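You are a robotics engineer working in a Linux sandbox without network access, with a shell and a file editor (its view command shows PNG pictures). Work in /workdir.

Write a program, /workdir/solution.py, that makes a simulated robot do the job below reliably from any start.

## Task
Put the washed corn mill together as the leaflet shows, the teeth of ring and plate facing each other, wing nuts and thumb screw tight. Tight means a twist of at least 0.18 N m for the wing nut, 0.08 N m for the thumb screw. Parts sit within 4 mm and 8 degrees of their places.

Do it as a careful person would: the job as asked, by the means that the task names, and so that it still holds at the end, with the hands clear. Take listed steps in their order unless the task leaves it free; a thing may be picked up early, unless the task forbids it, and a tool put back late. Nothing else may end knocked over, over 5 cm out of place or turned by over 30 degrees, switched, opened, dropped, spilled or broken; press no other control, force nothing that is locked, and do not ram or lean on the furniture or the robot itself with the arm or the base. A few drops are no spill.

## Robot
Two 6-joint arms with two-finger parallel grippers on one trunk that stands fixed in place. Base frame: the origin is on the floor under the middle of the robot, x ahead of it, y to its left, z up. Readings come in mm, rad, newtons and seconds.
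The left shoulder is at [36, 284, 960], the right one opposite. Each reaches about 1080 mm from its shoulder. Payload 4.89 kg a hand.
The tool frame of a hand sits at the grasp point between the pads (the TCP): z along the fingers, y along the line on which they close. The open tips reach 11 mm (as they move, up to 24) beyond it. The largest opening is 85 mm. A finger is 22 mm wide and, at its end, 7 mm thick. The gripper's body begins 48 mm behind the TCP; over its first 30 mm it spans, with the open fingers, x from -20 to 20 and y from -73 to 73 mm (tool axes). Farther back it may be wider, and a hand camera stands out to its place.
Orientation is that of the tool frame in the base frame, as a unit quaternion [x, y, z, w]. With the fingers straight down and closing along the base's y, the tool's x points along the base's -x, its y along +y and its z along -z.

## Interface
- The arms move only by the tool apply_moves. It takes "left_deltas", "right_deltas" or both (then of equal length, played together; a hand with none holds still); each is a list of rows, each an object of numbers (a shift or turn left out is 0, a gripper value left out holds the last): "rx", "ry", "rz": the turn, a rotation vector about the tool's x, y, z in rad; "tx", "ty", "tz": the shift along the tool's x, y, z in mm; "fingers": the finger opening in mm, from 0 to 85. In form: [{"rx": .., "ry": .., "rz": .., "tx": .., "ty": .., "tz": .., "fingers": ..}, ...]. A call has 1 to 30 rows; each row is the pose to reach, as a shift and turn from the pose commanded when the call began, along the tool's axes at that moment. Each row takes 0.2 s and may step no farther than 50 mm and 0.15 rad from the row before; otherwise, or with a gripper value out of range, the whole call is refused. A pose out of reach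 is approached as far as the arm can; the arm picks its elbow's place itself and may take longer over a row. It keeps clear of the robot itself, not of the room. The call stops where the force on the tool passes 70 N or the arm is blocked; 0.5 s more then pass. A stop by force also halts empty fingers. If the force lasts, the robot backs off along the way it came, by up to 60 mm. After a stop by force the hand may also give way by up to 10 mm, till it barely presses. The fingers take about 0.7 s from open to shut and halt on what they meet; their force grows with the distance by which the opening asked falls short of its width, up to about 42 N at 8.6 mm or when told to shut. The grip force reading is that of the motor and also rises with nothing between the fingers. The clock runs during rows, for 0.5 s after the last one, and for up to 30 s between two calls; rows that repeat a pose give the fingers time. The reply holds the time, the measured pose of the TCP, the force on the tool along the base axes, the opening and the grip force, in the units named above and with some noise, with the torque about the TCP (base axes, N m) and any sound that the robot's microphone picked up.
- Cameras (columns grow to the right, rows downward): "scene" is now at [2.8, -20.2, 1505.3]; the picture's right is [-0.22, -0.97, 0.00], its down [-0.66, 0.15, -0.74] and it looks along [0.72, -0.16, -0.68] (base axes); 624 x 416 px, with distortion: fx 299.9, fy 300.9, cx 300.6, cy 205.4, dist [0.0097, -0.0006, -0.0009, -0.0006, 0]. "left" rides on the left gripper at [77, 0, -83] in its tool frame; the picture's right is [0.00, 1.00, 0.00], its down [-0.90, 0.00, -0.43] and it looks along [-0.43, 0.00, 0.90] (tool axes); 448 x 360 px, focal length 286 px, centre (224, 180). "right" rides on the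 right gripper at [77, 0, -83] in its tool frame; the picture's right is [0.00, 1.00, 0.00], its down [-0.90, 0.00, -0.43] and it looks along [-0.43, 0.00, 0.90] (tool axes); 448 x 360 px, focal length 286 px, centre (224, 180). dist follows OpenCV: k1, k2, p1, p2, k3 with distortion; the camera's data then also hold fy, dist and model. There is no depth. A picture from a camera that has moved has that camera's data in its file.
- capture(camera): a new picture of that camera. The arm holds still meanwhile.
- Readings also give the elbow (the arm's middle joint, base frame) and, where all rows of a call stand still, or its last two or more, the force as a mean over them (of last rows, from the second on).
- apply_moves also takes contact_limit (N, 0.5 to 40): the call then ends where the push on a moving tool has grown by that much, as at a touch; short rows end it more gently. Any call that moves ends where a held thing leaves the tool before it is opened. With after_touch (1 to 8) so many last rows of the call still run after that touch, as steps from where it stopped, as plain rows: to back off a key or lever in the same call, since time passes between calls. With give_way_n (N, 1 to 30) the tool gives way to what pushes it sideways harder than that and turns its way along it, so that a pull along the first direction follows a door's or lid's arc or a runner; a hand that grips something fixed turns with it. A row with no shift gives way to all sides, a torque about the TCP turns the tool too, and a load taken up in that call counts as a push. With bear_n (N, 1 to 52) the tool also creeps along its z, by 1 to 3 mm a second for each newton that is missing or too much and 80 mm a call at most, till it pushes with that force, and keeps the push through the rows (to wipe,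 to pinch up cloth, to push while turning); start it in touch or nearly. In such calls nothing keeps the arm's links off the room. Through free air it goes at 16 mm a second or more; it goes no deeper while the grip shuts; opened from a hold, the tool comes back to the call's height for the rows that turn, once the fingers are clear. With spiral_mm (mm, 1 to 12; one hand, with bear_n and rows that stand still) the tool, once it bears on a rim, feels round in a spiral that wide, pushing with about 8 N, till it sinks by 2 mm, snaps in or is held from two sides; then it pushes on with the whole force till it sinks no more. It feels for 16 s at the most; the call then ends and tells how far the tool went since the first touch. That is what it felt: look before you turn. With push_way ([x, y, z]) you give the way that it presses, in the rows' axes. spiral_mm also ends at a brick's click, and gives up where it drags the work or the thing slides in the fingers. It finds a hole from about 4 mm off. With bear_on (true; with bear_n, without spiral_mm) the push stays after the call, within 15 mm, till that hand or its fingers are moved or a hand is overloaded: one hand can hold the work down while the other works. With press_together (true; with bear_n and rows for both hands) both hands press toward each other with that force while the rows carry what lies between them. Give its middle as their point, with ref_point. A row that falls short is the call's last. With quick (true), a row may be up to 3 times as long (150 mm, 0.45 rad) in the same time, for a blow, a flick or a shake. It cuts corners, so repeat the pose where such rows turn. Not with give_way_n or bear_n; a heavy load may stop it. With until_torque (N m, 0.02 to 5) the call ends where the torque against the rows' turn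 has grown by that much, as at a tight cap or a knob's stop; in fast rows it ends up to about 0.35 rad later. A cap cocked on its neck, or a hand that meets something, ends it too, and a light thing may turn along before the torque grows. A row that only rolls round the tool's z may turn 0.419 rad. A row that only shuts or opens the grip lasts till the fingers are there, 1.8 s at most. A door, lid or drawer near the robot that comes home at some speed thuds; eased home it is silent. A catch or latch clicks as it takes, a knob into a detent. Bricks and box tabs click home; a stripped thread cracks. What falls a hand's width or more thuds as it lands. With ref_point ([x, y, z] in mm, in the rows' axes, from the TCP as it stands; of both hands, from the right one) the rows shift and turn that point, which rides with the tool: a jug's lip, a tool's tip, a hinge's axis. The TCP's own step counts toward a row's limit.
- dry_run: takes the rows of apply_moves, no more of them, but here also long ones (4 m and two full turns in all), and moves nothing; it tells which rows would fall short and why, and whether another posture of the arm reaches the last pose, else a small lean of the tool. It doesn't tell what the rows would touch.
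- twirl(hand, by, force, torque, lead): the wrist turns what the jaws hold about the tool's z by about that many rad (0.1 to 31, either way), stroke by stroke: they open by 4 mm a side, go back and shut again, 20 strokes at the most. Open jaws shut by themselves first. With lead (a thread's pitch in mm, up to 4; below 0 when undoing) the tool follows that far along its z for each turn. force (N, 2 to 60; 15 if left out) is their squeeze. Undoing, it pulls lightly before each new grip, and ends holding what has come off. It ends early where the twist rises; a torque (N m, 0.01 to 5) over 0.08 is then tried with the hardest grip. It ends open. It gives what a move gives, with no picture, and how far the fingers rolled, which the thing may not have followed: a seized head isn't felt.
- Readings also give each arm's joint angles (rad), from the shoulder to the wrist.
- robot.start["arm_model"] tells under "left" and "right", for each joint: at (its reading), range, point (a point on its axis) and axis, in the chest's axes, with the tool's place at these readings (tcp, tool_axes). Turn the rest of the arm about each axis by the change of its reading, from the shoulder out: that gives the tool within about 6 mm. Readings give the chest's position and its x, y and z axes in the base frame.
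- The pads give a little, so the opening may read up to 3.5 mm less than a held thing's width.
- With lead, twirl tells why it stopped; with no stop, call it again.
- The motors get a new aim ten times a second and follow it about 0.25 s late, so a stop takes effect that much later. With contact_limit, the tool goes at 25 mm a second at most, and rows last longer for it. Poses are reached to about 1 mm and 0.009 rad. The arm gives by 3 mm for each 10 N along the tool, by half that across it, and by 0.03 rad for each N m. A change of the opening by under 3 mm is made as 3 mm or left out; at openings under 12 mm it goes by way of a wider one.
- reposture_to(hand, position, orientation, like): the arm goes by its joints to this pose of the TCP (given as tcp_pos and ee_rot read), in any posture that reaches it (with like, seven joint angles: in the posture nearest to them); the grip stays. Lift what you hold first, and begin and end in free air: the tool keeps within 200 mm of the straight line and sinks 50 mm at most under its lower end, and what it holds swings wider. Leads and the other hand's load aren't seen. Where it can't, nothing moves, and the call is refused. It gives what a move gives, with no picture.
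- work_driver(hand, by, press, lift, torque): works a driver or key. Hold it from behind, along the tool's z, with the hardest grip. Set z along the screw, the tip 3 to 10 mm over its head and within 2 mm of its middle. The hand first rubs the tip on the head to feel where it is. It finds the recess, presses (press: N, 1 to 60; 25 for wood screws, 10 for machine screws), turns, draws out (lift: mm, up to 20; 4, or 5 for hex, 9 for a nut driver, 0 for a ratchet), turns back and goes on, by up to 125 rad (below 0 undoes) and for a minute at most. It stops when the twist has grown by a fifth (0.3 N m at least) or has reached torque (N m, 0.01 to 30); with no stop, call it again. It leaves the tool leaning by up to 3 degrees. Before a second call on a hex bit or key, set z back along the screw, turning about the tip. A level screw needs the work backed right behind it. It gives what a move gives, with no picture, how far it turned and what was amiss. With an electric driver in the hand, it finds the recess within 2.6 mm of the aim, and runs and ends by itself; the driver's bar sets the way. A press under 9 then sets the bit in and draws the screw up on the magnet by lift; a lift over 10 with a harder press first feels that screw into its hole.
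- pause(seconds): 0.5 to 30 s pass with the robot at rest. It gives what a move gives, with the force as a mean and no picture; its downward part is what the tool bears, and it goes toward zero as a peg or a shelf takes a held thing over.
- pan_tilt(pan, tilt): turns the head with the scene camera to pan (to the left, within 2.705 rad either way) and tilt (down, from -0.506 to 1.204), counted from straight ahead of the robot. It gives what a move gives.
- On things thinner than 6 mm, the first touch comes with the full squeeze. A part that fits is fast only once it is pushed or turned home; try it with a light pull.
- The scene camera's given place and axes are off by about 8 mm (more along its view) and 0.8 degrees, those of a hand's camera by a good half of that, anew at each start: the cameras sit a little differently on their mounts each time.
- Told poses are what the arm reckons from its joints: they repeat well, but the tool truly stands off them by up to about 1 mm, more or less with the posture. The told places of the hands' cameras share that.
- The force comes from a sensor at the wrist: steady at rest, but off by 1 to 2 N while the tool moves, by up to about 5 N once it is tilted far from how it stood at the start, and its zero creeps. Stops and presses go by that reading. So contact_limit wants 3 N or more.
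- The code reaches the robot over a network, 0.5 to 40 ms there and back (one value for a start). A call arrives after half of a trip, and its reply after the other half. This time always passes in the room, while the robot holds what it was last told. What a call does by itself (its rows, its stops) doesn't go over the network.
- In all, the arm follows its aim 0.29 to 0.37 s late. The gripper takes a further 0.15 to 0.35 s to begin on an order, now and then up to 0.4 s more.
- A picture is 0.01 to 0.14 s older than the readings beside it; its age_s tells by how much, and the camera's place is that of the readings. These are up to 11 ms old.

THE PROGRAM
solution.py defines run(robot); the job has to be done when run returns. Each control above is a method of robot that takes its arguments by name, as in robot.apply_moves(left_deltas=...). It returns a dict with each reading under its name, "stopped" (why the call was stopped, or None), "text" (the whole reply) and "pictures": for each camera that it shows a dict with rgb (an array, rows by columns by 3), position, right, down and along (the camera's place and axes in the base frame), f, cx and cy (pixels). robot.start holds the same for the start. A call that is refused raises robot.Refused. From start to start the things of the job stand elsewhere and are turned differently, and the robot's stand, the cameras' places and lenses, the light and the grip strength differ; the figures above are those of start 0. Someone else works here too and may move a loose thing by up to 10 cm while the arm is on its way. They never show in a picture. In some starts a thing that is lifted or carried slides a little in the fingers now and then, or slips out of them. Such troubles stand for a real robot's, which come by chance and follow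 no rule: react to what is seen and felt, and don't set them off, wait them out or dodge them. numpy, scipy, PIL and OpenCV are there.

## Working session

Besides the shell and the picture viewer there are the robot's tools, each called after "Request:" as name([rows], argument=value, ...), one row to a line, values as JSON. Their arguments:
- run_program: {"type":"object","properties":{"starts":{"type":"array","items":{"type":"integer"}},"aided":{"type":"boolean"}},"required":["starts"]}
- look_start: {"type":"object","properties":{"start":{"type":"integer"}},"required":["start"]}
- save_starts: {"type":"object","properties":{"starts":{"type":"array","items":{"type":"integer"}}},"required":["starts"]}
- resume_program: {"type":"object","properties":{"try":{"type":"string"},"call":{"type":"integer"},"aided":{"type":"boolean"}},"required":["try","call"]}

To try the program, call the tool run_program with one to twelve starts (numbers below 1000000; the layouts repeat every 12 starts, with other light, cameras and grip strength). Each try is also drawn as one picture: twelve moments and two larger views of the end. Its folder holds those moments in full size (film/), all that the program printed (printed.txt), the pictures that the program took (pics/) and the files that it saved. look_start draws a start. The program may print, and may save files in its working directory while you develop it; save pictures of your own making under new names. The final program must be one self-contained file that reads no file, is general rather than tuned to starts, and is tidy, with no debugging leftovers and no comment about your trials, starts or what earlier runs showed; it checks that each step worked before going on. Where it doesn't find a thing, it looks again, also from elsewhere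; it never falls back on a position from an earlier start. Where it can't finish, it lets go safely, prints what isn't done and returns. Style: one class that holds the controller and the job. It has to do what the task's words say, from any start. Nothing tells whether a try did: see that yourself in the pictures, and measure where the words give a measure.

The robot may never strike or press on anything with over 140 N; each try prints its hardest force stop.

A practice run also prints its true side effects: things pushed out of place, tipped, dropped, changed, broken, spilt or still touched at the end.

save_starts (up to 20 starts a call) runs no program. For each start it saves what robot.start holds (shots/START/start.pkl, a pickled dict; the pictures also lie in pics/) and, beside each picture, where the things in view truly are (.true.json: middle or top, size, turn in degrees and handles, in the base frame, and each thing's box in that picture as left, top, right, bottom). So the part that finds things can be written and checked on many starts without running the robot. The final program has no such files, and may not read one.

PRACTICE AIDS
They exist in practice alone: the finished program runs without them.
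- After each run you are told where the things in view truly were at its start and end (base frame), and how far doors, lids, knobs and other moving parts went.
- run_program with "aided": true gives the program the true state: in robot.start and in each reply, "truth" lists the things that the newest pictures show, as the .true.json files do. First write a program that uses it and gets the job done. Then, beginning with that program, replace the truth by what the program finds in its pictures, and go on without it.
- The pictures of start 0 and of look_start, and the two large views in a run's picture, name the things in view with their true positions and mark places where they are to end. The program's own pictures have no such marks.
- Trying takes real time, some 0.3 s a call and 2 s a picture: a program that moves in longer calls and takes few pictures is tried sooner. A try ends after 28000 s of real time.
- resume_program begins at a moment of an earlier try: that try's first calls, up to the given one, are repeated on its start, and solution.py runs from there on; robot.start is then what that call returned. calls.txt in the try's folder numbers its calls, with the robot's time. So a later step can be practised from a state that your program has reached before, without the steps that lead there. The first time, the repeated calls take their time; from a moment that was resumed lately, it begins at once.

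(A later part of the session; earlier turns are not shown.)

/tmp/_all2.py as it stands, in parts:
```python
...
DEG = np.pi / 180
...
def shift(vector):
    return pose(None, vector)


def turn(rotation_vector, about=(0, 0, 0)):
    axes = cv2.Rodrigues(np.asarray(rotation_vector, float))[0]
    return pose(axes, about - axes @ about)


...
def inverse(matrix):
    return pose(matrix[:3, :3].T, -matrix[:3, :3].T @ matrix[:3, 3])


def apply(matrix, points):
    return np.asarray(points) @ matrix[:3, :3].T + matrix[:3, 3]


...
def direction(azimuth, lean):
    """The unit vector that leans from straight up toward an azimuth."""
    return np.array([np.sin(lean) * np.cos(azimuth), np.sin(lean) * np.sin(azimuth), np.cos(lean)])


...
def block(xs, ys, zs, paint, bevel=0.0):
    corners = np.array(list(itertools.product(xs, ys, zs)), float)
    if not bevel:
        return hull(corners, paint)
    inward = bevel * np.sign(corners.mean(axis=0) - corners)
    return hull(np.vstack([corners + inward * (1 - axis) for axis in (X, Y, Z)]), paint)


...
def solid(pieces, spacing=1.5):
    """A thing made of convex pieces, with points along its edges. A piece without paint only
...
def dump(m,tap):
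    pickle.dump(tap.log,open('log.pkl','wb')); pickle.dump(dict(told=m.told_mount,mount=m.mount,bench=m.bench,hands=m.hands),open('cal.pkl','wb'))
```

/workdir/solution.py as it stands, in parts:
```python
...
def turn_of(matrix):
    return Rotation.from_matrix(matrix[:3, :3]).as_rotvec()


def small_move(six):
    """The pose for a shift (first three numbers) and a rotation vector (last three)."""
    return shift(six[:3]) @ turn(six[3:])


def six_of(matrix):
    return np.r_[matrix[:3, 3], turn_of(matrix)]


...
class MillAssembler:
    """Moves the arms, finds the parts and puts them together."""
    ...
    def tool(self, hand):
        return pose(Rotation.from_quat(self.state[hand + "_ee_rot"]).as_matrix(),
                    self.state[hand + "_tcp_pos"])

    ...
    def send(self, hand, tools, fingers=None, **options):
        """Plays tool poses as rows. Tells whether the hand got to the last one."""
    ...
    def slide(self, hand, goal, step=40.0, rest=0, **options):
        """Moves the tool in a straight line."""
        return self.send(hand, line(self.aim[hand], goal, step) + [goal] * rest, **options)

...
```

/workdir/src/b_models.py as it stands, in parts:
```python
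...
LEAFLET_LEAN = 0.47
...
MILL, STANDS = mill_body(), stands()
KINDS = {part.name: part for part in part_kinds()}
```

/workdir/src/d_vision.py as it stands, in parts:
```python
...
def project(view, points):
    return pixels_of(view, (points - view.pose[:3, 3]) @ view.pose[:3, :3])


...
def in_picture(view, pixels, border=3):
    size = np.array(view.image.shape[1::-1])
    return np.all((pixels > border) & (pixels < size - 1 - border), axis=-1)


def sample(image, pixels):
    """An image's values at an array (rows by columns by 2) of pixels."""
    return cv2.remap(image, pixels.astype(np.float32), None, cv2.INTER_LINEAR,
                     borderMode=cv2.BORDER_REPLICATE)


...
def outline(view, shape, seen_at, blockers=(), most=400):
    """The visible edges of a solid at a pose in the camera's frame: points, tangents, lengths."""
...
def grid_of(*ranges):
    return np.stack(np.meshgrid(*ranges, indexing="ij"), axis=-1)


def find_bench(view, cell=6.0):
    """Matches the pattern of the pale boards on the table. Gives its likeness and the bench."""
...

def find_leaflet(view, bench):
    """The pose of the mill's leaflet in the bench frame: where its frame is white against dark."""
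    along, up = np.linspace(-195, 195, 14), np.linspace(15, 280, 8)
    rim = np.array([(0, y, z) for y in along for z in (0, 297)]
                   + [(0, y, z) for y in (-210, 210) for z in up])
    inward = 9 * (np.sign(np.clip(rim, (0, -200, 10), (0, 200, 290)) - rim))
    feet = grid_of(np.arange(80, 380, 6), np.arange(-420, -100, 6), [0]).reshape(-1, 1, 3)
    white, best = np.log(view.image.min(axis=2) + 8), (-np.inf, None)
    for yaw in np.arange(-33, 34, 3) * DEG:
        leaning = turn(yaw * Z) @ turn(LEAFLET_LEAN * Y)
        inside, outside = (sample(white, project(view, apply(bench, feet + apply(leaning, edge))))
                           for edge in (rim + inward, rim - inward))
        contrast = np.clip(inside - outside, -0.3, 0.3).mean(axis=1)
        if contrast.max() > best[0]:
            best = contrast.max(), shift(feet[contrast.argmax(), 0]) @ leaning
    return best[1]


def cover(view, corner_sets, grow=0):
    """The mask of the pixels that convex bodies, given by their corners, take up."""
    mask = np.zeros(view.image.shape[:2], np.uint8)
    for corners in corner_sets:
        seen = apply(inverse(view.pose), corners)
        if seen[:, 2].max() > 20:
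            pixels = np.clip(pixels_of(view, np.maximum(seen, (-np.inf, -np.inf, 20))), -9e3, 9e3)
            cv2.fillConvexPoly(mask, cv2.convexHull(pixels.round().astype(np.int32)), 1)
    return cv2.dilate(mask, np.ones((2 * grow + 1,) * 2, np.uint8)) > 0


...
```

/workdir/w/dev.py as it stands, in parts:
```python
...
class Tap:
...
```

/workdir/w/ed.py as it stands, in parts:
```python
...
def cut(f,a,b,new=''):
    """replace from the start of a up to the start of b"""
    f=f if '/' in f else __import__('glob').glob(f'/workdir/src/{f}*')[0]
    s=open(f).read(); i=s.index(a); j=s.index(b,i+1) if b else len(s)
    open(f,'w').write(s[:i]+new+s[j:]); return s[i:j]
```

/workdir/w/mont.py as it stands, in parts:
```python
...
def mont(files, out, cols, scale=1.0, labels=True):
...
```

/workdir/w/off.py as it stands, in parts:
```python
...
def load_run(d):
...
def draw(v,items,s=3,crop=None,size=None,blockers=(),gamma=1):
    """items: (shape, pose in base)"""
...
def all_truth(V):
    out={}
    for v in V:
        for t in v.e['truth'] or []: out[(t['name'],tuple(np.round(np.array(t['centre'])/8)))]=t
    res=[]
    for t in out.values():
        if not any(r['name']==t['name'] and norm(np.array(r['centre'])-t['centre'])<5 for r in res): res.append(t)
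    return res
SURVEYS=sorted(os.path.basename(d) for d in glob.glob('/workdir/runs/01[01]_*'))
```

```bash
cd /workdir && cat src/f_looking.py w/dev.py w/t2.py w/off.py w/c2.py w/c2.sh w/ed.py w/mont.py w/view.py
```

```text
    def look(self, hand, target, toward, distance, slack=0.35):
        """A picture of a point from about a direction, or None if the hand cannot get there."""
        joints = self.viewpoint(hand, target, toward, distance, slack)
        if joints is None or not self.travel(hand, joints):
            return None
        return self.picture(hand)

    def nearest_hands(self, point, hands):
        return sorted(hands, key=lambda hand: norm(apply(MIRROR[hand], ARM_BASE) - point))

    def take_turn(self, hand):
        """Folds the other arm away so that this one has the table to itself."""
        if effort(self.joints(other(hand)), FOLDED) > 0.2:
            self.travel(other(hand), FOLDED)

    def map_obstacles(self, without=None):
        placed = [(MILL, self.bench), (STANDS, self.bench)]
        placed += [(thing.kind.shape, thing.pose) for thing in self.things
                   if thing is not without and thing.pose is not None]
        self.cloud = cKDTree(np.vstack([apply(where, skin(shape)) for shape, where in placed]))

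    def find_mill(self):
        """Finds the bench with the head camera and confirms it with a hand camera."""
        for hand in HANDS:
            self.travel(hand, FOLDED)
            self.set_fingers(hand, OPEN)
        pan = self.state["head pan, tilt"][0]
        for glance in (0, 0.5, -0.5, 1.0, -1.0):
            self.state = self.robot.pan_tilt(pan=pan + glance, tilt=0.7)
            scene = make_view(self.robot.capture(camera="scene")["pictures"]["scene"])
            likeness, self.bench = find_bench(scene)
            print("scene", likeness, six_of(self.bench))
            if likeness < 0.25:
                continue
            self.room = room_boxes(find_leaflet(scene, self.bench))
            self.map_obstacles()
            target = apply(self.bench, (-110, 0, 0))
            hand = self.nearest_hands(target, HANDS)[0]
            view = self.look(hand, target, self.bench[:3, :3] @ direction(2.6, 0.3), 430)
            if view is not None:
                likeness, self.bench = find_bench(view)
                print("hand", likeness, six_of(self.bench))
                if likeness > 0.25:
                    self.map_obstacles()
                    return view
            self.travel(hand, FOLDED)
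        return None

    def calibrate(self, views, spreads):
        """Fits the bench and the mounts of the hand cameras to pictures of the mill."""
        def mount(x, hand):
            return self.told_mount[hand] @ small_move(x[6 + 6 * HANDS.index(hand):][:6])

        def place(x, view):
            return inverse(view.tool @ mount(x, view.hand)) @ level @ small_move(x[:6])

        level = pose(spin(2, turn_of(self.bench)[2]), (*self.bench[:2, 3], TABLE_TOP))
        start = np.concatenate([six_of(inverse(level) @ self.bench)] + [
            six_of(inverse(self.told_mount[hand]) @ self.mount[hand]) for hand in HANDS])
        sightings = [(view, shape, partial(place, view=view), ())
                     for view in views for shape in (MILL, STANDS)]
        x = fit_edges(sightings, [10, 10, 1, 1e-4, 1e-4, 0.02] + [3, 3, 6, 0.01, 0.01, 0.01] * 2,
                      spreads, start)
        self.bench = level @ small_move(x[:6])
        self.mount = {hand: mount(x, hand) for hand in HANDS}
        for view in views:
            view.mount = self.mount[view.hand]
            view.pose = view.tool @ view.mount

    def study_mill(self, hand, views):
        """Looks at the mill from all round to calibrate a hand's camera; adds to the views."""
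        self.take_turn(hand)
        target, side = apply(self.bench, (0, -20, 120)), 1 if hand == "left" else -1
        for azimuth, lean in ((30, 15), (65, 55), (5, 62), (-50, 50)):
            toward = self.bench[:3, :3] @ direction(np.pi - side * azimuth * DEG, lean * DEG)
            view = self.look(hand, target, toward, 250)
            if view is not None:
                views.append(view)
        own = [view for view in views if view.hand == hand]
        if len(own) >= 3:
            self.calibrate(views, (8, 6, 4, 3, 2, 1.5, 1, 0.7, 0.7))
            self.map_obstacles()
            print(hand, [round(support(MILL, self.bench, [v]), 2) for v in own], six_of(self.bench),
                  six_of(inverse(self.told_mount[hand]) @ self.mount[hand]) * [1, 1, 1, 57, 57, 57])
            if support(MILL, self.bench, own) > 0.3:
                self.hands.append(hand)

    def scan(self, hand, targets):
        """Pictures from above of those points of the bench that are nearest to a hand."""
        views = []
        for target in apply(self.bench, targets):
            if self.nearest_hands(target, self.hands)[0] == hand:
                self.take_turn(hand)
                views.append(self.look(hand, target, Z, 310, slack=0.6))
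        return [view for view in views if view is not None]


# ================= development harness (not part of the final program)
import pickle, time, traceback
np.set_printoptions(precision=2,suppress=True,linewidth=160)
W_BENCH=shift((880,-30.5,740.3))
def true_world(robot):
    t=[t for t in robot.start['truth'] if t['name']=='crank'][0]
    R=turn(Z*(t['yaw']+90)*DEG); return shift(np.array(t['centre'])-apply(R,[925,-359,830]))@R
class Tap:
    def __init__(s,r): s.r=r; s.start=r.start; s.Refused=r.Refused; s.n=0; s.log=[]; s.state=r.start; s.tag=''; s.truth=r.start.get('truth')
    def __getattr__(s,name):
        def call(**kw):
            out=getattr(s.r,name)(**kw); s.n+=1
            if out.get('truth'): s.truth=out['truth']
            if name=='capture':
                s.log.append(dict(n=s.n,cam=kw['camera'],tag=s.tag,truth=out.get('truth'),data={k:v for k,v in out['pictures'][kw['camera']].items() if k!='rgb'},state={k:v for k,v in s.state.items() if k not in('pictures','text','truth')}))
            elif 'clock' in out: s.state=out
            if out.get('stopped') or any(w in out['text'] for w in('out of reach','leant','sound','heard')):
                print(f'[{s.n}]',name,'|'.join(l for l in out['text'].split('\n') if not l.startswith(('left_','right_','chest','head','clock','left joints','right joints','stops so','hardest'))))
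            return out
        return call
def dump(m,tap):
    pickle.dump(tap.log,open('log.pkl','wb')); pickle.dump(dict(told=m.told_mount,mount=m.mount,bench=m.bench,hands=m.hands),open('cal.pkl','wb'))
def run(robot):
    tap=Tap(robot); m=MillAssembler(tap); t=time.process_time()
    try:
        tap.tag='mill'; views=[m.find_mill()]
        for h in m.nearest_hands(m.bench[:3,3],HANDS): m.study_mill(h,views)
        print('true',six_of(true_world(robot)@W_BENCH),'cpu',time.process_time()-t,m.state['clock'])
        tap.tag='scan'
        T=[(-180,y,0) for y in(-90,-270,-450)]+[(50,y,0) for y in(-430,-220)]+[(-180,y,0) for y in(90,270)]+[(50,y,0) for y in(300,130)]
        for h in m.hands[::-1]: print(h,len(m.scan(h,T)))
        print('cpu',time.process_time()-t,m.state['clock'])
    except Exception: traceback.print_exc()
    dump(m,tap)
import sys, glob, json, pickle, os, time
sys.path.insert(0,'/workdir/w')
src=''.join(open(f).read() for f in sorted(glob.glob('/workdir/src/*.py')))+open('/workdir/w/dev.py').read()
open(f'/tmp/_all{os.getpid()%4}.py','w').write(src)
exec(compile(src,f'/tmp/_all{os.getpid()%4}.py','exec'))
from mont import mont
from view import grid
def load_run(d):
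    d=glob.glob(f'/workdir/runs/{d}*')[0]
    log=pickle.load(open(d+'/log.pkl','rb'))
    F=[f for f in sorted(glob.glob(d+'/pics/*.png'),key=lambda f:int(os.path.basename(f).split('_')[0])) if '/000_' not in f]
    F=F[len(F)-len(log):]
    V=[]; cal=pickle.load(open(d+'/cal.pkl','rb')) if os.path.exists(d+'/cal.pkl') else {}
    TM=cal.get('told',{h:CAMERA_MOUNT for h in HANDS}); MM=cal.get('mount',TM)
    for e,f in zip(log,F):
        bgr=cv2.imread(f); v=make_view(dict(e['data'],rgb=bgr[...,::-1])); v.bgr=bgr; v.tag=e['tag']; v.e=e; v.file=f; v.n=e['n']
        if e['cam']!='scene':
            v.hand=e['cam']; v.opening=e['state'][v.hand+'_gripper_width']; v.tool=v.pose@inverse(TM[v.hand])
            v.mount=MM[v.hand]; v.bench=cal.get('bench'); v.pose=v.tool@v.mount
        V.append(v)
    return V

def draw(v,items,s=3,crop=None,size=None,blockers=(),gamma=1):
    """items: (shape, pose in base)"""
    ms=[outline(v,sh,inverse(v.pose)@T,blockers,most=900) for sh,T in items]
    px=np.vstack([m.pixels for m in ms])
    H,W=v.bgr.shape[:2]
    if crop is None:
        if len(ms[0].pixels)==0: return np.zeros((10,10,3),np.uint8)
        lo=np.maximum(ms[0].pixels.min(0)-12,0).astype(int); hi=np.minimum(ms[0].pixels.max(0)+12,(W,H)).astype(int)
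    else: lo=np.array(crop[:2]);hi=np.array(crop[2:])
    if size: s=min(size[0]/(hi[0]-lo[0]),size[1]/(hi[1]-lo[1]))
    im=cv2.resize((255*(v.bgr[lo[1]:hi[1],lo[0]:hi[0]]/255.)**gamma).astype(np.uint8),None,fx=s,fy=s,interpolation=cv2.INTER_CUBIC)
    for p in (px-lo+0.5)*s-0.5: cv2.circle(im,tuple((p*16).astype(int)),12,(0,255,0),-1,cv2.LINE_AA,4)
    return im
def set_mount(V,M):
    for v in V:
        if v.hand in M: v.mount=M[v.hand]; v.pose=v.tool@v.mount
def tune(build,P,pairs,steps=(1,0.5,0.25),keys=None,spread=0.8):
    """pairs: list of (view, pose in camera, blockers)"""
    def sc(P):
        sh=build(P); a=b=0
        for v,T,bl in pairs:
            m=outline(v,sh,T,bl,most=5000); a+=edge_support(v,m,spread)@m.lengths; b+=m.lengths.sum()
        return a/b
    best=sc(P)
    for st in steps:
        for k in keys or P:
            for sg in(1,-1):
                ok=False
                for _ in range(4):
                    Q=dict(P); Q[k]+=sg*st; s=sc(Q)
                    if s>best: best=s; P=Q; ok=True
                    else: break
                if ok: break
    return P,best
def ortho(v,T,plane_axis,val,ur,vr,s=4):
    # resample picture on a plane of frame T
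    u=np.arange(ur[0],ur[1],1/s); w=np.arange(vr[1],vr[0],-1/s)
    U,Wv=np.meshgrid(u,w); pts=np.insert(np.stack([U,Wv],-1),plane_axis,val,axis=-1)
    px=project(v,apply(T,pts)); im=cv2.remap(v.bgr,px.astype(np.float32),None,cv2.INTER_CUBIC)
    st=10 if s>=4 else 20
    for a in range(int(np.ceil(ur[0]/st))*st,int(ur[1]),st):
        cv2.putText(im,str(a),(int((a-ur[0])*s)-8,10),0,0.35,(0,255,255))
        for b in range(int(np.ceil(vr[0]/st))*st,int(vr[1]),st):
            cv2.drawMarker(im,(int((a-ur[0])*s),int((vr[1]-b)*s)),(0,255,0),0,3)
    for b in range(int(np.ceil(vr[0]/st))*st,int(vr[1]),st): cv2.putText(im,str(b),(0,int((vr[1]-b)*s)+3),0,0.35,(0,255,255))
    return im
def bundle(build,P,groups,spreads=(2,1.5,1,0.7,0.7),keys=None,pd=2.0,mounts=False,verbose=True):
    """groups: list of dict(views,T,doubt(6),blockers). Fits dims P, poses and optionally mounts."""
    keys=list(P) if keys is None else keys; P=dict(P); P0=dict(P); nk=len(keys); n=nk+18*len(groups)
    for sp in spreads:
        sh=build(P); D=[]
        for k in keys:
            s2=build({**P,k:P[k]+0.002}); d,i=cKDTree(s2.points).query(sh.points); D.append(np.where((d<0.02)[:,None],s2.points[i]-sh.points,0)/0.002)
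        D=np.array(D); tree=cKDTree(sh.points); rows=[]
        for gi,g in enumerate(groups):
            for v in g['views']:
                C=inverse(v.pose)@g['T']; m=outline(v,sh,C,g.get('blockers',()),most=3000)
                if len(m.points)<5: continue
                idx=tree.query(m.points)[1]; J=np.zeros((len(idx),n))
                f=lambda pts:np.einsum('ij,ij->i',pixels_of(v,pts)-m.pixels,m.normals)/1e-4
                for k in range(nk): J[:,k]=f(apply(C,m.points+1e-4*D[k][idx]))
                for k in range(6):
                    e=small_move(1e-4*np.eye(6)[k]); J[:,nk+18*gi+k]=f(apply(C@e,m.points))
                    if mounts: J[:,nk+18*gi+6+6*HANDS.index(v.hand)+k]=f(apply(inverse(e)@C,m.points))
                rows.append((J,m.lengths,*edges_across(v,m,2.5*sp+1)))
        J,L,O,S=map(np.concatenate,zip(*rows))
        prior=np.r_[np.full(nk,pd),np.concatenate([list(g.get('doubt',[5,5,5,.05,.05,.05]))+[3,3,3,.01,.01,.01]*2 for g in groups])]
        x=np.zeros(n)
        for _ in range(10):
            miss=O-(J@x)[:,None]; od=S**2*np.exp(-.5*(miss/sp)**2); od*=(L/(od.sum(1)+.1)/(8*sp**2))[:,None]
            H=J.T*od.sum(1)@J+np.diag(1/prior**2); x=np.linalg.solve(H,J.T@(od*O).sum(1))
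        sc=((S*np.exp(-.5*(miss/.8)**2)).max(1)@L)/L.sum()
        for k,dx in zip(keys,x): P[k]+=dx
        for gi,g in enumerate(groups):
            y=x[nk+18*gi:]; g['T']=g['T']@small_move(y[:6])
            if mounts:
                M={v.hand:v.mount@small_move(y[6+6*HANDS.index(v.hand):][:6]) for v in g['views']}; set_mount(g['views'],M); g['M']=M
    sd=np.sqrt(np.diag(np.linalg.inv(H)))
    if verbose: print('score %.3f'%sc,', '.join(f'{k}={P[k]:.1f}'+('' if s<0.15 else f'(±{s:.1f})') for k,s in zip(keys,sd)))
    return P
def cal_run(r):
    V=load_run(r); M,B=pickle.load(open('/workdir/w/cal.pkl','rb'))[r]; set_mount(V,M); return V,B
def face_on(v,p,half,s,up=Z,gamma=0.8):
    z=unit(v.pose[:3,3]-p); T=frame(z,up if abs(z@up)<0.95 else X,p)
    im=ortho(v,T,2,0,(-half,half),(-half,half),s); return (255*(im/255.)**gamma).astype(np.uint8)
def truth_of(v,name,near=None):
    c=[t for t in v.e['truth'] if t['name']==name]
    return min(c,key=lambda t:norm(np.array(t['centre'])-v.pose[:3,3]))
def bench_of(s):
    k=s%12
    return (shift((35,-35,0))@turn(Z*45*DEG) if k==4 else shift((0,{1:200,2:-200,3:-100,9:-100,10:-100,11:-100}.get(k,0),0)))@W_BENCH
def all_truth(V):
    out={}
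    for v in V:
        for t in v.e['truth'] or []: out[(t['name'],tuple(np.round(np.array(t['centre'])/8)))]=t
    res=[]
    for t in out.values():
        if not any(r['name']==t['name'] and norm(np.array(r['centre'])-t['centre'])<5 for r in res): res.append(t)
    return res
SURVEYS=sorted(os.path.basename(d) for d in glob.glob('/workdir/runs/01[01]_*'))
exec(open('/workdir/w/off.py').read())
NAME={'auger':'feed auger','ring':'grinding ring','plate':'grinding plate','collar':'brass collar','spacer':'nylon spacer','lid':'wooden hopper lid','cup':'small enamel cup'}
import sys
HOME=dict(crank=shift((44.6,-299.4,134.8))@turn(X*.02),ring=frame(Y,Z,(-206.5,18.4,37)))
for r in [r for r in SURVEYS if r[-2:] in sys.argv[1:]]:
    V=load_run(r); s=int(r.split('start')[1]); B=V[-1].bench; T=all_truth(V)
    L=find_leaflet(V[0],find_bench(V[0])[1]); room=room_boxes(L); yaw=np.arctan2(-L[0,1],L[1,1])
    t=time.time(); V=[v for v in V if v.hand]
    for v in V: read_paints(v,B,room)
    print('==',s%12,'leaflet',(L[:3,3]+96*direction(yaw,np.pi/2))[:2],round(yaw/DEG-90))
    bl=[(MILL,B)]; ims=[]
    cr=B@shift((44.6,-299.4,134.8))@turn(X*.02)
    for name in ('cup','lid','crank','hopper','ring','yoke','auger','plate','spacer','collar','wing nut','thumb screw'):
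        k=KINDS[name]; res=[]
        for sp in likely_spots(k,V,B,{'brass':6,'steel':4,'iron':3}.get(k.paint,2)*(name not in HOME)):
            sc,W=recognise(k,sp,V,B,bl)
            if W is not None: res.append((sc,W))
        if name in HOME: res.append(recognise(k,apply(B@HOME[name],k.shape.middle),V,B,bl+[(STANDS,B)],0,[B@HOME[name]]+[B@HOME[name]@turn(X*np.pi,k.shape.middle)]*(name=='ring')))
        res.sort(key=lambda x:-x[0]); tr=[np.array(t['centre']) for t in T if t['name']==NAME.get(name,name)]
        res=[x for i,x in enumerate(res) if all(norm(x[1][:3,3]-y[1][:3,3])>20 for y in res[:i])]
        print(name[:5],' '.join('%.2f/%.0f'%(sc,min(norm(apply(W,k.shape.middle)-c) for c in tr)) for sc,W in res[:2+(name=='wing nut')]).replace('0.','.'),end='; ')
        if name=='ring' and res[0][1][:3,2]@B[:3,1]<0: print('FLIPPED',end=' ')
        for sc,W in res[:1+(name=='wing nut')]: ims.append(draw(best_views(V,apply(W,k.shape.middle),k.shape.radius)[0],[(k.shape,W)],size=(115,115)))
        if k.paint!='brass':
            for v in V: v.free&=~cover(v,bodies(k.shape,res[0][1]),2)
    print(time.time()-t); mont(ims,f'w/o{s}.png',12)
export OMP_NUM_THREADS=1 OPENBLAS_NUM_THREADS=1; (python w/c2.py 24 26 27 29 30 > w/o1.txt 2>&1 & python w/c2.py 28 31 32 33 34 35 >w/o2.txt 2>&1; wait); cat w/o1.txt w/o2.txt
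python -c "
import sys,cv2; sys.path.insert(0,'w'); from mont import mont
mont([cv2.imread(f'w/o{s}.png') for s in (24,26,27,29,30,28,31,32,33,34,35)],'w/a.png',1)"
def sub(f,a,b,count=1):
    f=f if '/' in f else __import__('glob').glob(f'/workdir/src/{f}*')[0]
    s=open(f).read(); assert a in s,('not found',a[:60]); assert count!=1 or s.count(a)==1,('ambiguous',a[:60])
    open(f,'w').write(s.replace(a,b))
def cut(f,a,b,new=''):
    """replace from the start of a up to the start of b"""
    f=f if '/' in f else __import__('glob').glob(f'/workdir/src/{f}*')[0]
    s=open(f).read(); i=s.index(a); j=s.index(b,i+1) if b else len(s)
    open(f,'w').write(s[:i]+new+s[j:]); return s[i:j]
import sys, cv2, numpy as np
def mont(files, out, cols, scale=1.0, labels=True):
    ims=[]
    for f in files:
        im=cv2.imread(f) if isinstance(f,str) else f
        if scale!=1: im=cv2.resize(im,None,fx=scale,fy=scale,interpolation=cv2.INTER_CUBIC)
        if labels and isinstance(f,str): cv2.putText(im,f[-28:],(3,12),0,0.4,(0,255,255),1)
        ims.append(im)
    h=max(i.shape[0] for i in ims); w=max(i.shape[1] for i in ims)
    rows=(len(ims)+cols-1)//cols
    M=np.zeros((rows*h,cols*w,3),np.uint8)
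    for k,i in enumerate(ims):
        r,c=divmod(k,cols); M[r*h:r*h+i.shape[0],c*w:c*w+i.shape[1]]=i
    cv2.imwrite(out,M)
if __name__=='__main__':
    mont(sys.argv[4:],sys.argv[1],int(sys.argv[2]),float(sys.argv[3]))
import cv2, numpy as np
def grid(im,s=2,x0=0,y0=0,x1=None,y1=None,step=50,gamma=1.0):
    if isinstance(im,str): im=cv2.imread(im)
    x1=x1 or im.shape[1]; y1=y1 or im.shape[0]
    im=(255*(im[y0:y1,x0:x1]/255.)**gamma).astype(np.uint8)
    im=cv2.resize(im,None,fx=s,fy=s,interpolation=cv2.INTER_CUBIC)
    for x in range(-(-x0//step)*step,x1,step):
        for y in range(-(-y0//step)*step,y1,step):
            cv2.drawMarker(im,(int((x-x0)*s),int((y-y0)*s)),(0,255,0),0,5)
        cv2.putText(im,str(x),(int((x-x0)*s),10),0,0.35,(0,255,255))
    for y in range(-(-y0//step)*step,y1,step): cv2.putText(im,str(y),(0,int((y-y0)*s)),0,0.35,(0,255,255))
    return im
```

View /workdir/start0/pics/000_scene.png

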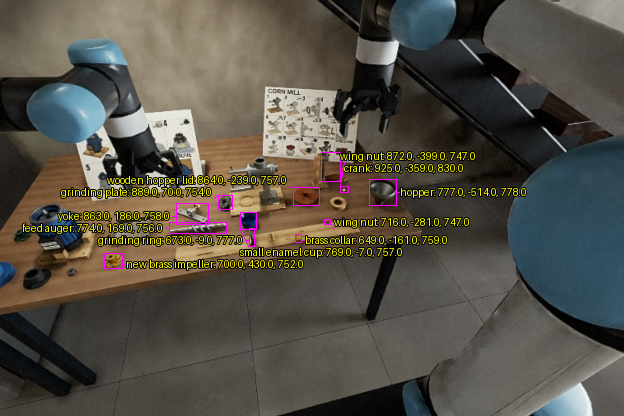

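```bash
cd /workdir && python - <<'E'
s=open('w/c2.py').read()
s=s.replace("bl=[(MILL,B)]; ims=[]","bl=[(MILL,B)]; ims=[]; found=[]")
s=s.replace("        if k.paint!='brass':","        found+=[(name,W) for sc,W in res[:1+(name=='wing nut')]]\n        if k.paint!='brass':")
s=s.replace("mont(ims,f'w/o{s}.png',12)","mont(ims,f'w/o{s}.png',13); pickle.dump(dict(found=found,bench=B,leaflet=L),open(f'w/lay{s%12}.pkl','wb'))")
open('w/c2.py','w').write(s)
E
bash w/c2.sh >/dev/null; python - <<'E'
exec(open('/workdir/w/off.py').read())
for name in KINDS:
    print(name)
    for k in range(12):
        if k==1: continue
        d=pickle.load(open(f'/workdir/w/lay{k}.pkl','rb'))
        for n,W in d['found']:
            if n==name:
                L=inverse(d['bench'])@W
                print('  %d:(%d,%d,%d) up(%.1f,%.1f,%.1f) az%d'%(k,*apply(L,KINDS[n].shape.middle),*L[2,:3],np.arctan2(*(L[1::-1,2] if abs(L[2,2])<.9 else L[1::-1,1]))/DEG),end=';')
    print()
E
```

```text
auger
  0:(-108,203,10) up(1.0,0.0,0.0) az90;  2:(-206,167,23) up(1.0,0.0,0.0) az88;  3:(-179,74,21) up(1.0,0.0,-0.2) az-2;  4:(-236,229,17) up(1.0,-0.0,0.0) az87;  5:(-205,162,22) up(1.0,0.0,-0.0) az90;  6:(-55,319,10) up(1.0,-0.0,-0.1) az-1;  7:(-205,162,19) up(1.0,0.0,0.1) az89;  8:(-204,164,21) up(1.0,0.0,0.0) az89;  9:(-203,169,23) up(1.0,0.0,-0.0) az88;  10:(-230,237,20) up(1.0,-0.0,-0.0) az-110;  11:(-143,76,16) up(1.0,-0.0,0.0) az2;
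ring
  0:(-206,22,36) up(-0.1,1.0,-0.0) az89;  2:(-206,22,37) up(-0.0,1.0,0.0) az89;  3:(-206,21,36) up(-0.0,-1.0,0.0) az-90;  4:(-206,22,36) up(-0.0,-1.0,0.0) az-90;  5:(-206,21,37) up(-0.0,1.0,0.0) az90;  6:(-206,22,36) up(-0.0,-1.0,-0.0) az-90;  7:(-206,21,37) up(-0.0,1.0,0.0) az89;  8:(-206,21,37) up(-0.0,1.0,-0.0) az89;  9:(-206,21,36) up(-0.0,-1.0,0.0) az-89;  10:(-206,22,36) up(-0.0,1.0,0.0) az90;  11:(-206,21,37) up(-0.0,1.0,-0.0) az89;
plate
  0:(7,100,14) up(0.5,0.0,-0.9) az-75;  2:(-167,-100,16) up(-0.2,0.0,1.0) az88;  3:(-206,199,36) up(1.0,0.0,-0.0) az6;  4:(-190,-133,18) up(0.1,-0.1,1.0) az45;  5:(116,-210,8) up(0.0,0.0,1.0) az90;  6:(1,120,10) up(-0.0,0.0,1.0) az89;  7:(-206,-92,19) up(0.0,-0.0,1.0) az90;  8:(-113,-24,7) up(0.0,0.0,-1.0) az77;  9:(-80,107,28) up(1.0,-0.0,-0.0) az-125;  10:(99,-162,8) up(0.0,0.0,1.0) az88;  11:(138,-162,8) up(0.0,0.0,1.0) az89;
collar
  0:(-230,-130,19) up(1.0,0.0,-0.0) az100;  2:(-131,84,13) up(1.0,0.0,0.0) az14;  3:(-276,168,11) up(1.0,0.0,0.0) az-61;  4:(-119,66,11) up(1.0,-0.0,-0.0) az124;  5:(-254,55,10) up(1.0,-0.0,0.0) az163;  6:(-129,120,11) up(1.0,0.0,0.0) az-157;  7:(-97,-122,11) up(1.0,0.0,-0.0) az-127;  8:(-156,53,11) up(1.0,0.0,-0.0) az88;  9:(-258,-69,11) up(1.0,-0.0,0.0) az163;  10:(-191,-240,19) up(1.0,0.0,0.0) az-100;  11:(-99,0,10) up(1.0,-0.0,-0.0) az-102;
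yoke
  0:(-17,216,18) up(0.0,0.0,1.0) az-37;  2:(-3,203,20) up(-0.0,0.0,1.0) az-56;  3:(-99,251,18) up(-0.0,-0.0,1.0) az-126;  4:(64,160,19) up(0.0,-0.0,1.0) az-139;  5:(11,250,18) up(-0.0,0.0,1.0) az-121;  6:(-33,204,19) up(-0.0,-0.0,1.0) az-96;  7:(52,197,19) up(0.0,-0.0,1.0) az30;  8:(148,74,17) up(0.0,-0.0,1.0) az-108;  9:(-67,260,18) up(0.0,0.0,1.0) az80;  10:(-102,210,17) up(0.0,0.0,1.0) az25;  11:(9,150,20) up(0.0,0.0,1.0) az-98;
wing nut
  0:(-7,-368,8) up(0.0,1.0,0.0) az-57;  0:(-164,-250,7) up(-0.3,1.0,0.0) az-94;  2:(62,-191,6) up(0.0,1.0,0.0) az101;  2:(58,-231,6) up(0.0,1.0,-0.0) az-2;  3:(-263,-36,7) up(0.0,1.0,-0.0) az137;  3:(-158,-86,6) up(0.3,1.0,-0.0) az38;  4:(-125,-81,8) up(-0.0,1.0,-0.1) az173;  4:(-217,-74,15) up(-0.0,1.0,0.1) az128;  5:(-260,-109,8) up(-0.0,1.0,0.0) az179;  5:(-251,-269,7) up(0.3,1.0,-0.0) az-45;  6:(100,-324,7) up(-0.0,1.0,0.0) az-27;  6:(-34,-395,7) up(-0.0,1.0,0.0) az-46;  7:(-209,-384,7) up(0.0,1.0,-0.0) az62;  7:(-86,59,7) up(-0.0,1.0,0.0) az0;  8:(-128,-342,8) up(0.0,1.0,0.0) az-82;  8:(-206,-200,14) up(0.0,1.0,0.0) az-175;  9:(9,-250,8) up(-0.0,0.8,-0.6) az117;  9:(-77,-69,8) up(0.4,0.9,0.1) az-46;  10:(-173,-27,15) up(0.0,1.0,-0.0) az20;  10:(-233,-180,14) up(0.0,1.0,0.0) az42;  11:(-148,-91,8) up(-0.1,1.0,0.0) az-61;  11:(-81,-140,8) up(-0.1,1.0,-0.0) az-20;
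spacer
  0:(135,-77,12) up(1.0,0.0,0.2) az5;  2:(-90,23,12) up(1.0,0.0,0.0) az19;  3:(-252,-91,13) up(1.0,-0.0,-0.0) az105;  4:(-117,-381,14) up(1.0,-0.0,-0.0) az23;  5:(102,-304,14) up(1.0,0.0,0.0) az23;  6:(-17,-312,12) up(1.0,-0.0,0.0) az-106;  7:(-208,-279,20) up(1.0,0.0,0.1) az-79;  8:(169,-449,13) up(1.0,0.0,-0.3) az-166;  9:(0,-182,13) up(1.0,-0.1,0.0) az71;  10:(-143,-293,12) up(1.0,0.0,0.0) az3;  11:(-136,-36,11) up(1.0,-0.0,0.0) az78;
crank
  0:(45,-329,89) up(-0.0,0.0,1.0) az89;  2:(46,-328,90) up(0.0,0.0,1.0) az90;  3:(45,-328,89) up(-0.0,0.0,1.0) az90;  4:(45,-328,90) up(0.0,0.0,1.0) az90;  5:(46,-328,90) up(0.0,0.0,1.0) az89;  6:(44,-329,89) up(0.0,0.0,1.0) az89;  7:(45,-328,88) up(-0.0,0.0,1.0) az90;  8:(45,-328,89) up(0.0,0.0,1.0) az90;  9:(46,-328,89) up(0.0,0.0,1.0) az90;  10:(44,-329,89) up(-0.0,0.0,1.0) az90;  11:(45,-328,89) up(0.0,0.0,1.0) az90;
thumb screw
  0:(57,-400,6) up(0.1,1.0,-0.2) az35;  2:(-9,-357,6) up(0.0,1.0,-0.2) az-43;  3:(-41,-415,5) up(-0.0,1.0,-0.3) az-140;  4:(-231,-396,7) up(0.1,1.0,-0.2) az174;  5:(-201,-62,14) up(-0.0,0.9,-0.3) az-61;  6:(-108,-222,5) up(-0.0,1.0,-0.2) az-152;  7:(-203,-230,12) up(-0.2,1.0,-0.1) az107;  8:(-144,-212,5) up(-0.1,1.0,-0.3) az103;  9:(-64,-415,6) up(-0.2,1.0,-0.2) az-145;  10:(-235,-416,6) up(-0.1,1.0,-0.2) az3;  11:(-125,-259,6) up(0.0,1.0,-0.2) az-34;
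hopper
  0:(-102,-483,39) up(0.0,0.0,1.0) az90;  2:(-112,-362,39) up(-0.0,0.0,1.0) az91;  3:(-138,-320,38) up(-0.0,0.0,1.0) az89;  4:(61,-167,37) up(-0.0,0.0,1.0) az45;  5:(-111,-396,38) up(0.0,0.0,1.0) az90;  6:(-127,-363,38) up(-0.0,0.0,1.0) az89;  7:(-93,-460,38) up(0.0,0.0,1.0) az90;  8:(-163,-425,39) up(-0.0,0.0,1.0) az91;  9:(-229,-418,38) up(-0.0,0.0,1.0) az90;  10:(-47,-387,39) up(0.0,-0.0,1.0) az91;  11:(-206,-400,38) up(0.0,0.0,1.0) az91;
lid
  0:(-15,-209,18) up(-0.0,0.0,1.0) az89;  2:(-22,-214,17) up(-0.0,0.0,1.0) az90;  3:(-11,-180,17) up(-0.0,0.0,1.0) az89;  4:(-84,-200,18) up(-0.0,0.0,1.0) az44;  5:(-113,-189,18) up(0.0,-0.0,1.0) az89;  6:(45,-180,17) up(-0.0,0.0,1.0) az90;  7:(45,-182,16) up(0.0,-0.0,1.0) az89;  8:(-35,-180,18) up(-0.0,0.0,1.0) az90;  9:(-123,-202,18) up(0.0,0.0,1.0) az89;  10:(-41,-173,17) up(0.0,0.0,1.0) az88;  11:(16,-172,17) up(-0.0,0.0,1.0) az89;
cup
  0:(-111,24,16) up(-0.0,0.0,1.0) az90;  2:(-139,192,19) up(-0.0,0.0,1.0) az88;  3:(66,110,17) up(0.0,0.0,1.0) az88;  4:(-120,151,17) up(0.0,0.0,1.0) az44;  5:(-85,134,17) up(0.0,-0.0,1.0) az89;  6:(-99,43,16) up(0.0,-0.0,1.0) az89;  7:(-109,158,17) up(0.0,-0.0,1.0) az89;  8:(-120,173,18) up(0.0,0.0,1.0) az90;  9:(-72,173,17) up(0.0,0.0,1.0) az90;  10:(5,247,17) up(-0.0,0.0,1.0) az90;  11:(-143,258,18) up(0.0,-0.0,1.0) az93;
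```

View /workdir/w/a.png

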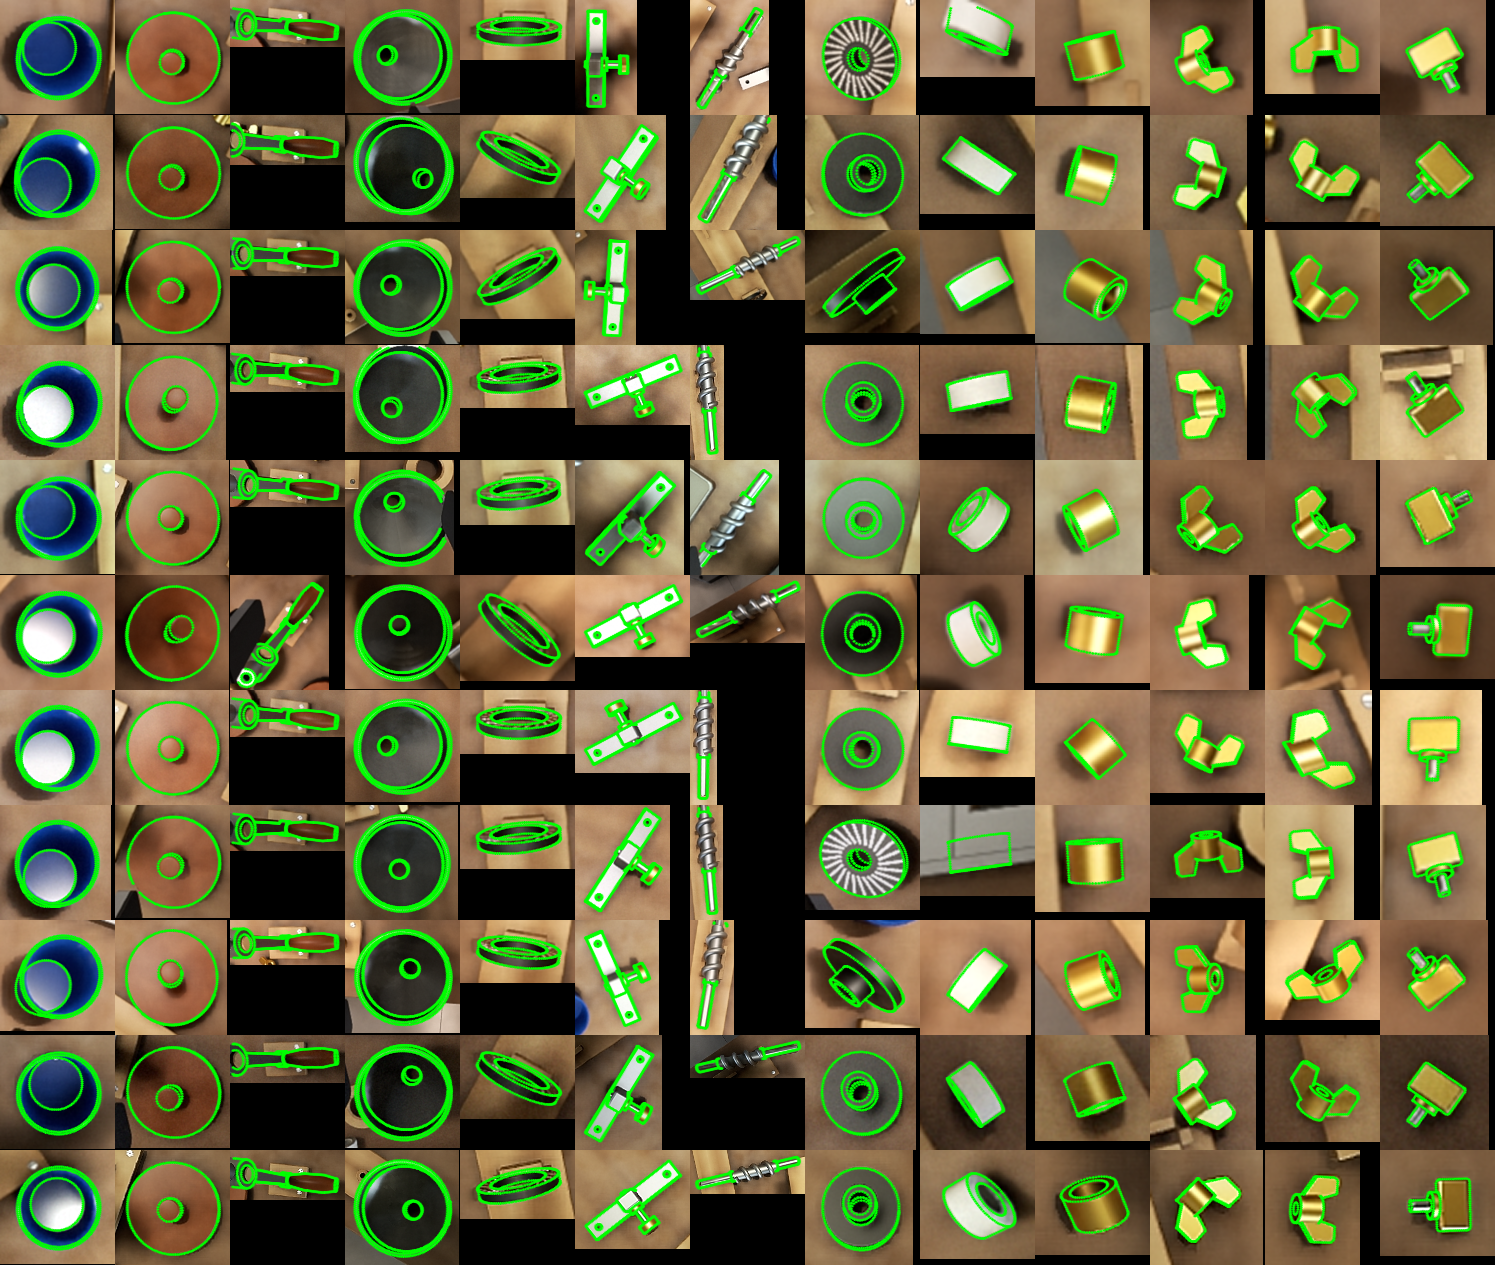

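```bash
cd /workdir && cat > w/l1.py <<'E'
exec(open('/workdir/w/off.py').read())
LEAF=solid([block((0,3),(-210,210),(0,297),'paper')],4)
ims=[]
for r in [r for r in SURVEYS if r[-2:] in ('32','24','35')]:
    V=load_run(r); B=V[-1].bench
    L=find_leaflet(V[0],find_bench(V[0])[1])
    vs=sorted(V[1:],key=lambda v:-outline(v,LEAF,inverse(v.pose)@B@L).lengths.sum())[:4]
    for v in vs: ims.append(draw(v,[(LEAF,B@L)],crop=(0,0,448,360),s=0.75))
    print([ (t['name'],t['centre'],t['size'],t['yaw']) for t in all_truth(V) if 'leaf' in t['name']])
mont(ims,'w/a.png',4)
E
python w/l1.py
```

```text
[('leaflet', [1211.0, -344.0, 873.0], [420.0, 193.0, 265.0], -110.0), ('leaflet', [1119.0, 360.0, 873.0], [420.0, 193.0, 265.0], -90.0)]
[('leaflet', [1106.0, -329.0, 873.0], [420.0, 193.0, 265.0], -76.0), ('leaflet', [1119.0, 360.0, 873.0], [420.0, 193.0, 265.0], -90.0)]
[('leaflet', [1119.0, 260.0, 873.0], [420.0, 193.0, 265.0], -90.0), ('leaflet', [1246.0, -352.0, 873.0], [420.0, 193.0, 265.0], -80.0)]
```

View /workdir/w/a.png

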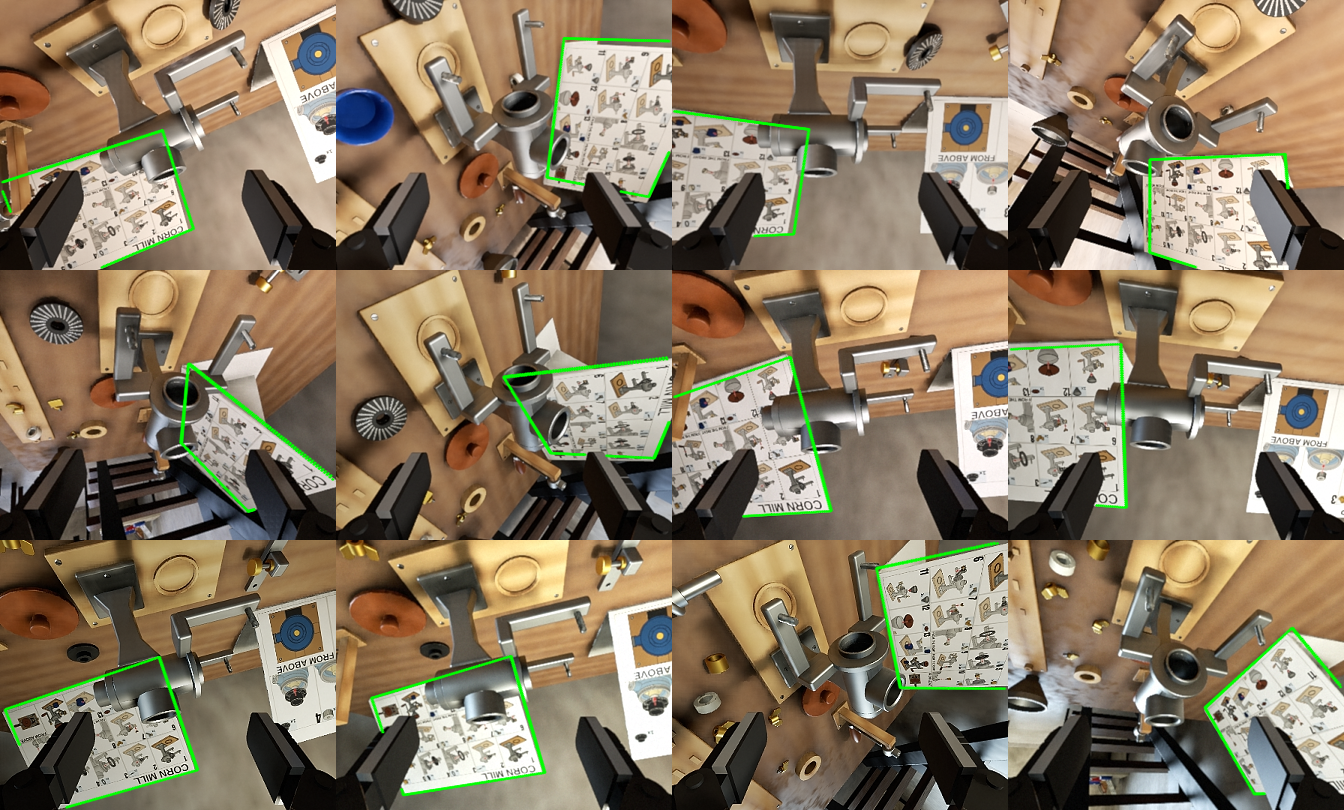

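```bash
cd /workdir && python - <<'E'
import sys; sys.path.insert(0,'w')
from ed import *
cut('d_','def find_leaflet','def cover','''def find_leaflet(views, bench):
    """The pose of the mill's leaflet in the bench frame: where its frame is white against dark."""
    along, up = np.linspace(-195, 195, 14), np.linspace(15, 280, 8)
    rim = np.array([(0, y, z) for y in along for z in (0, 297)]
                   + [(0, y, z) for y in (-210, 210) for z in up])
    inward = 7 * (np.sign(np.clip(rim, (0, -200, 10), (0, 200, 290)) - rim))
    feet = grid_of(np.arange(80, 380, 6), np.arange(-420, -100, 6), [0]).reshape(-1, 1, 3)
    whites, best = [np.log(view.image.min(axis=2) + 8) for view in views], (-np.inf, None)
    for yaw in np.arange(-34, 35, 2) * DEG:
        leaning = turn(yaw * Z) @ turn(LEAFLET_LEAN * Y)
        edges = [apply(bench, feet + apply(leaning, edge)) for edge in (rim + inward, rim - inward)]
        contrast = 0.0
        for view, white in zip(views, whites):
            inside, outside = (project(view, edge) for edge in edges)
            step = np.clip(sample(white, inside) - sample(white, outside), -0.3, 0.3)
            contrast = contrast + (step * in_picture(view, inside)).mean(axis=1)
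        if contrast.max() > best[0]:
            best = contrast.max(), shift(feet[contrast.argmax(), 0]) @ leaning
    return best[1]


''')
E
cat > w/l1.py <<'E'
exec(open('/workdir/w/off.py').read())
for r in SURVEYS:
    V=load_run(r); B=V[-1].bench; out=[]
    t=time.time()
    for L in (find_leaflet(V[:1],find_bench(V[0])[1]),find_leaflet([v for v in V[1:] if v.tag=='mill'],B)):
        yaw=np.arctan2(-L[0,1],L[1,1]); out+=[(L[:3,3]+96*direction(yaw,np.pi/2))[:2].round(),round(yaw/DEG-90)]
    print(r,out,[ (apply(inverse(B),t['centre'])[:2].round(),t['yaw']) for t in all_truth(V) if 'leaf' in t['name'] and apply(inverse(B),t['centre'])[1]<0],round(time.time()-t,1))
E
OMP_NUM_THREADS=1 python w/l1.py | sed 's/array//g'
```

```text
010_start26 [([ 258., -278.]), -102, ([ 264., -290.]), -102] [(([ 261., -295.]), -100.0)] 3.8
010_start28 [([ 373., -295.]), -98, ([ 361., -295.]), -98] [(([ 362., -302.]), -52.0)] 3.5
011_start24 [([ 344., -303.]), -110, ([ 332., -315.]), -110] [(([ 331., -312.]), -110.0)] 3.8
011_start25 [([ 321., -216.]), -72, ([ 327., -312.]), -72] [(([ 320., -321.]), -72.0)] 3.6
011_start27 [([ 265., -320.]), -84, ([ 265., -329.]), -82] [(([ 262., -332.]), -82.0)] 3.8
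011_start29 [([ 386., -191.]), -86, ([ 385., -200.]), -84] [(([ 383., -200.]), -83.0)] 4.7
011_start30 [([ 356., -210.]), -90, ([ 338., -213.]), -88] [(([ 332., -218.]), -88.0)] 4.7
011_start31 [([ 295., -215.]), -82, ([ 301., -227.]), -82] [(([ 297., -226.]), -82.0)] 5.5
011_start32 [([ 239., -289.]), -76, ([ 227., -295.]), -76] [(([ 226., -298.]), -76.0)] 3.9
011_start33 [([ 291., -312.]), -108, ([ 291., -324.]), -108] [(([ 283., -320.]), -109.0)] 4.0
011_start34 [([ 305., -271.]), -76, ([ 299., -283.]), -76] [(([ 296., -292.]), -76.0)] 4.0
011_start35 [([ 355., -205.]), -80, ([ 373., -223.]), -80] [(([ 367., -221.]), -80.0)] 4.2
```

```bash
cd /workdir && cat > w/t3.py <<'E'
def run(robot):
    tap=Tap(robot); m=MillAssembler(tap); h='left'
    T0=m.aim[h].copy(); rng=np.random.default_rng(1)
    for k in range(10):
        g=shift(np.array([.25,.3,.35])*k)@T0; m.send(h,[g]); print(k,g[:3,3]-T0[:3,3],m.tool(h)[:3,3]-T0[:3,3])
    T0=m.aim[h].copy()
    for k in range(8):
        g=T0@turn(np.array([.002,.003,.0025])*k); m.send(h,[g]); print(k,turn_of(inverse(T0)@g)*1000,six_of(inverse(T0)@m.tool(h))*[1,1,1,1000,1000,1000])
    for k in range(8):
        g=T0@small_move(rng.normal(size=6)*[40,40,20,.2,.2,.2]); m.slide(h,g); e=six_of(inverse(g)@m.tool(h))*[1,1,1,1000,1000,1000]
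        m.send(h,[g,g]); print(k,e,six_of(inverse(g)@m.tool(h))*[1,1,1,1000,1000,1000],m.tool(h)[:3,3])
    print(m.state['text']); print(m.state.keys())
E
cat src/*.py w/dev.py w/t3.py > solution.py
```

```text
(no output)
```

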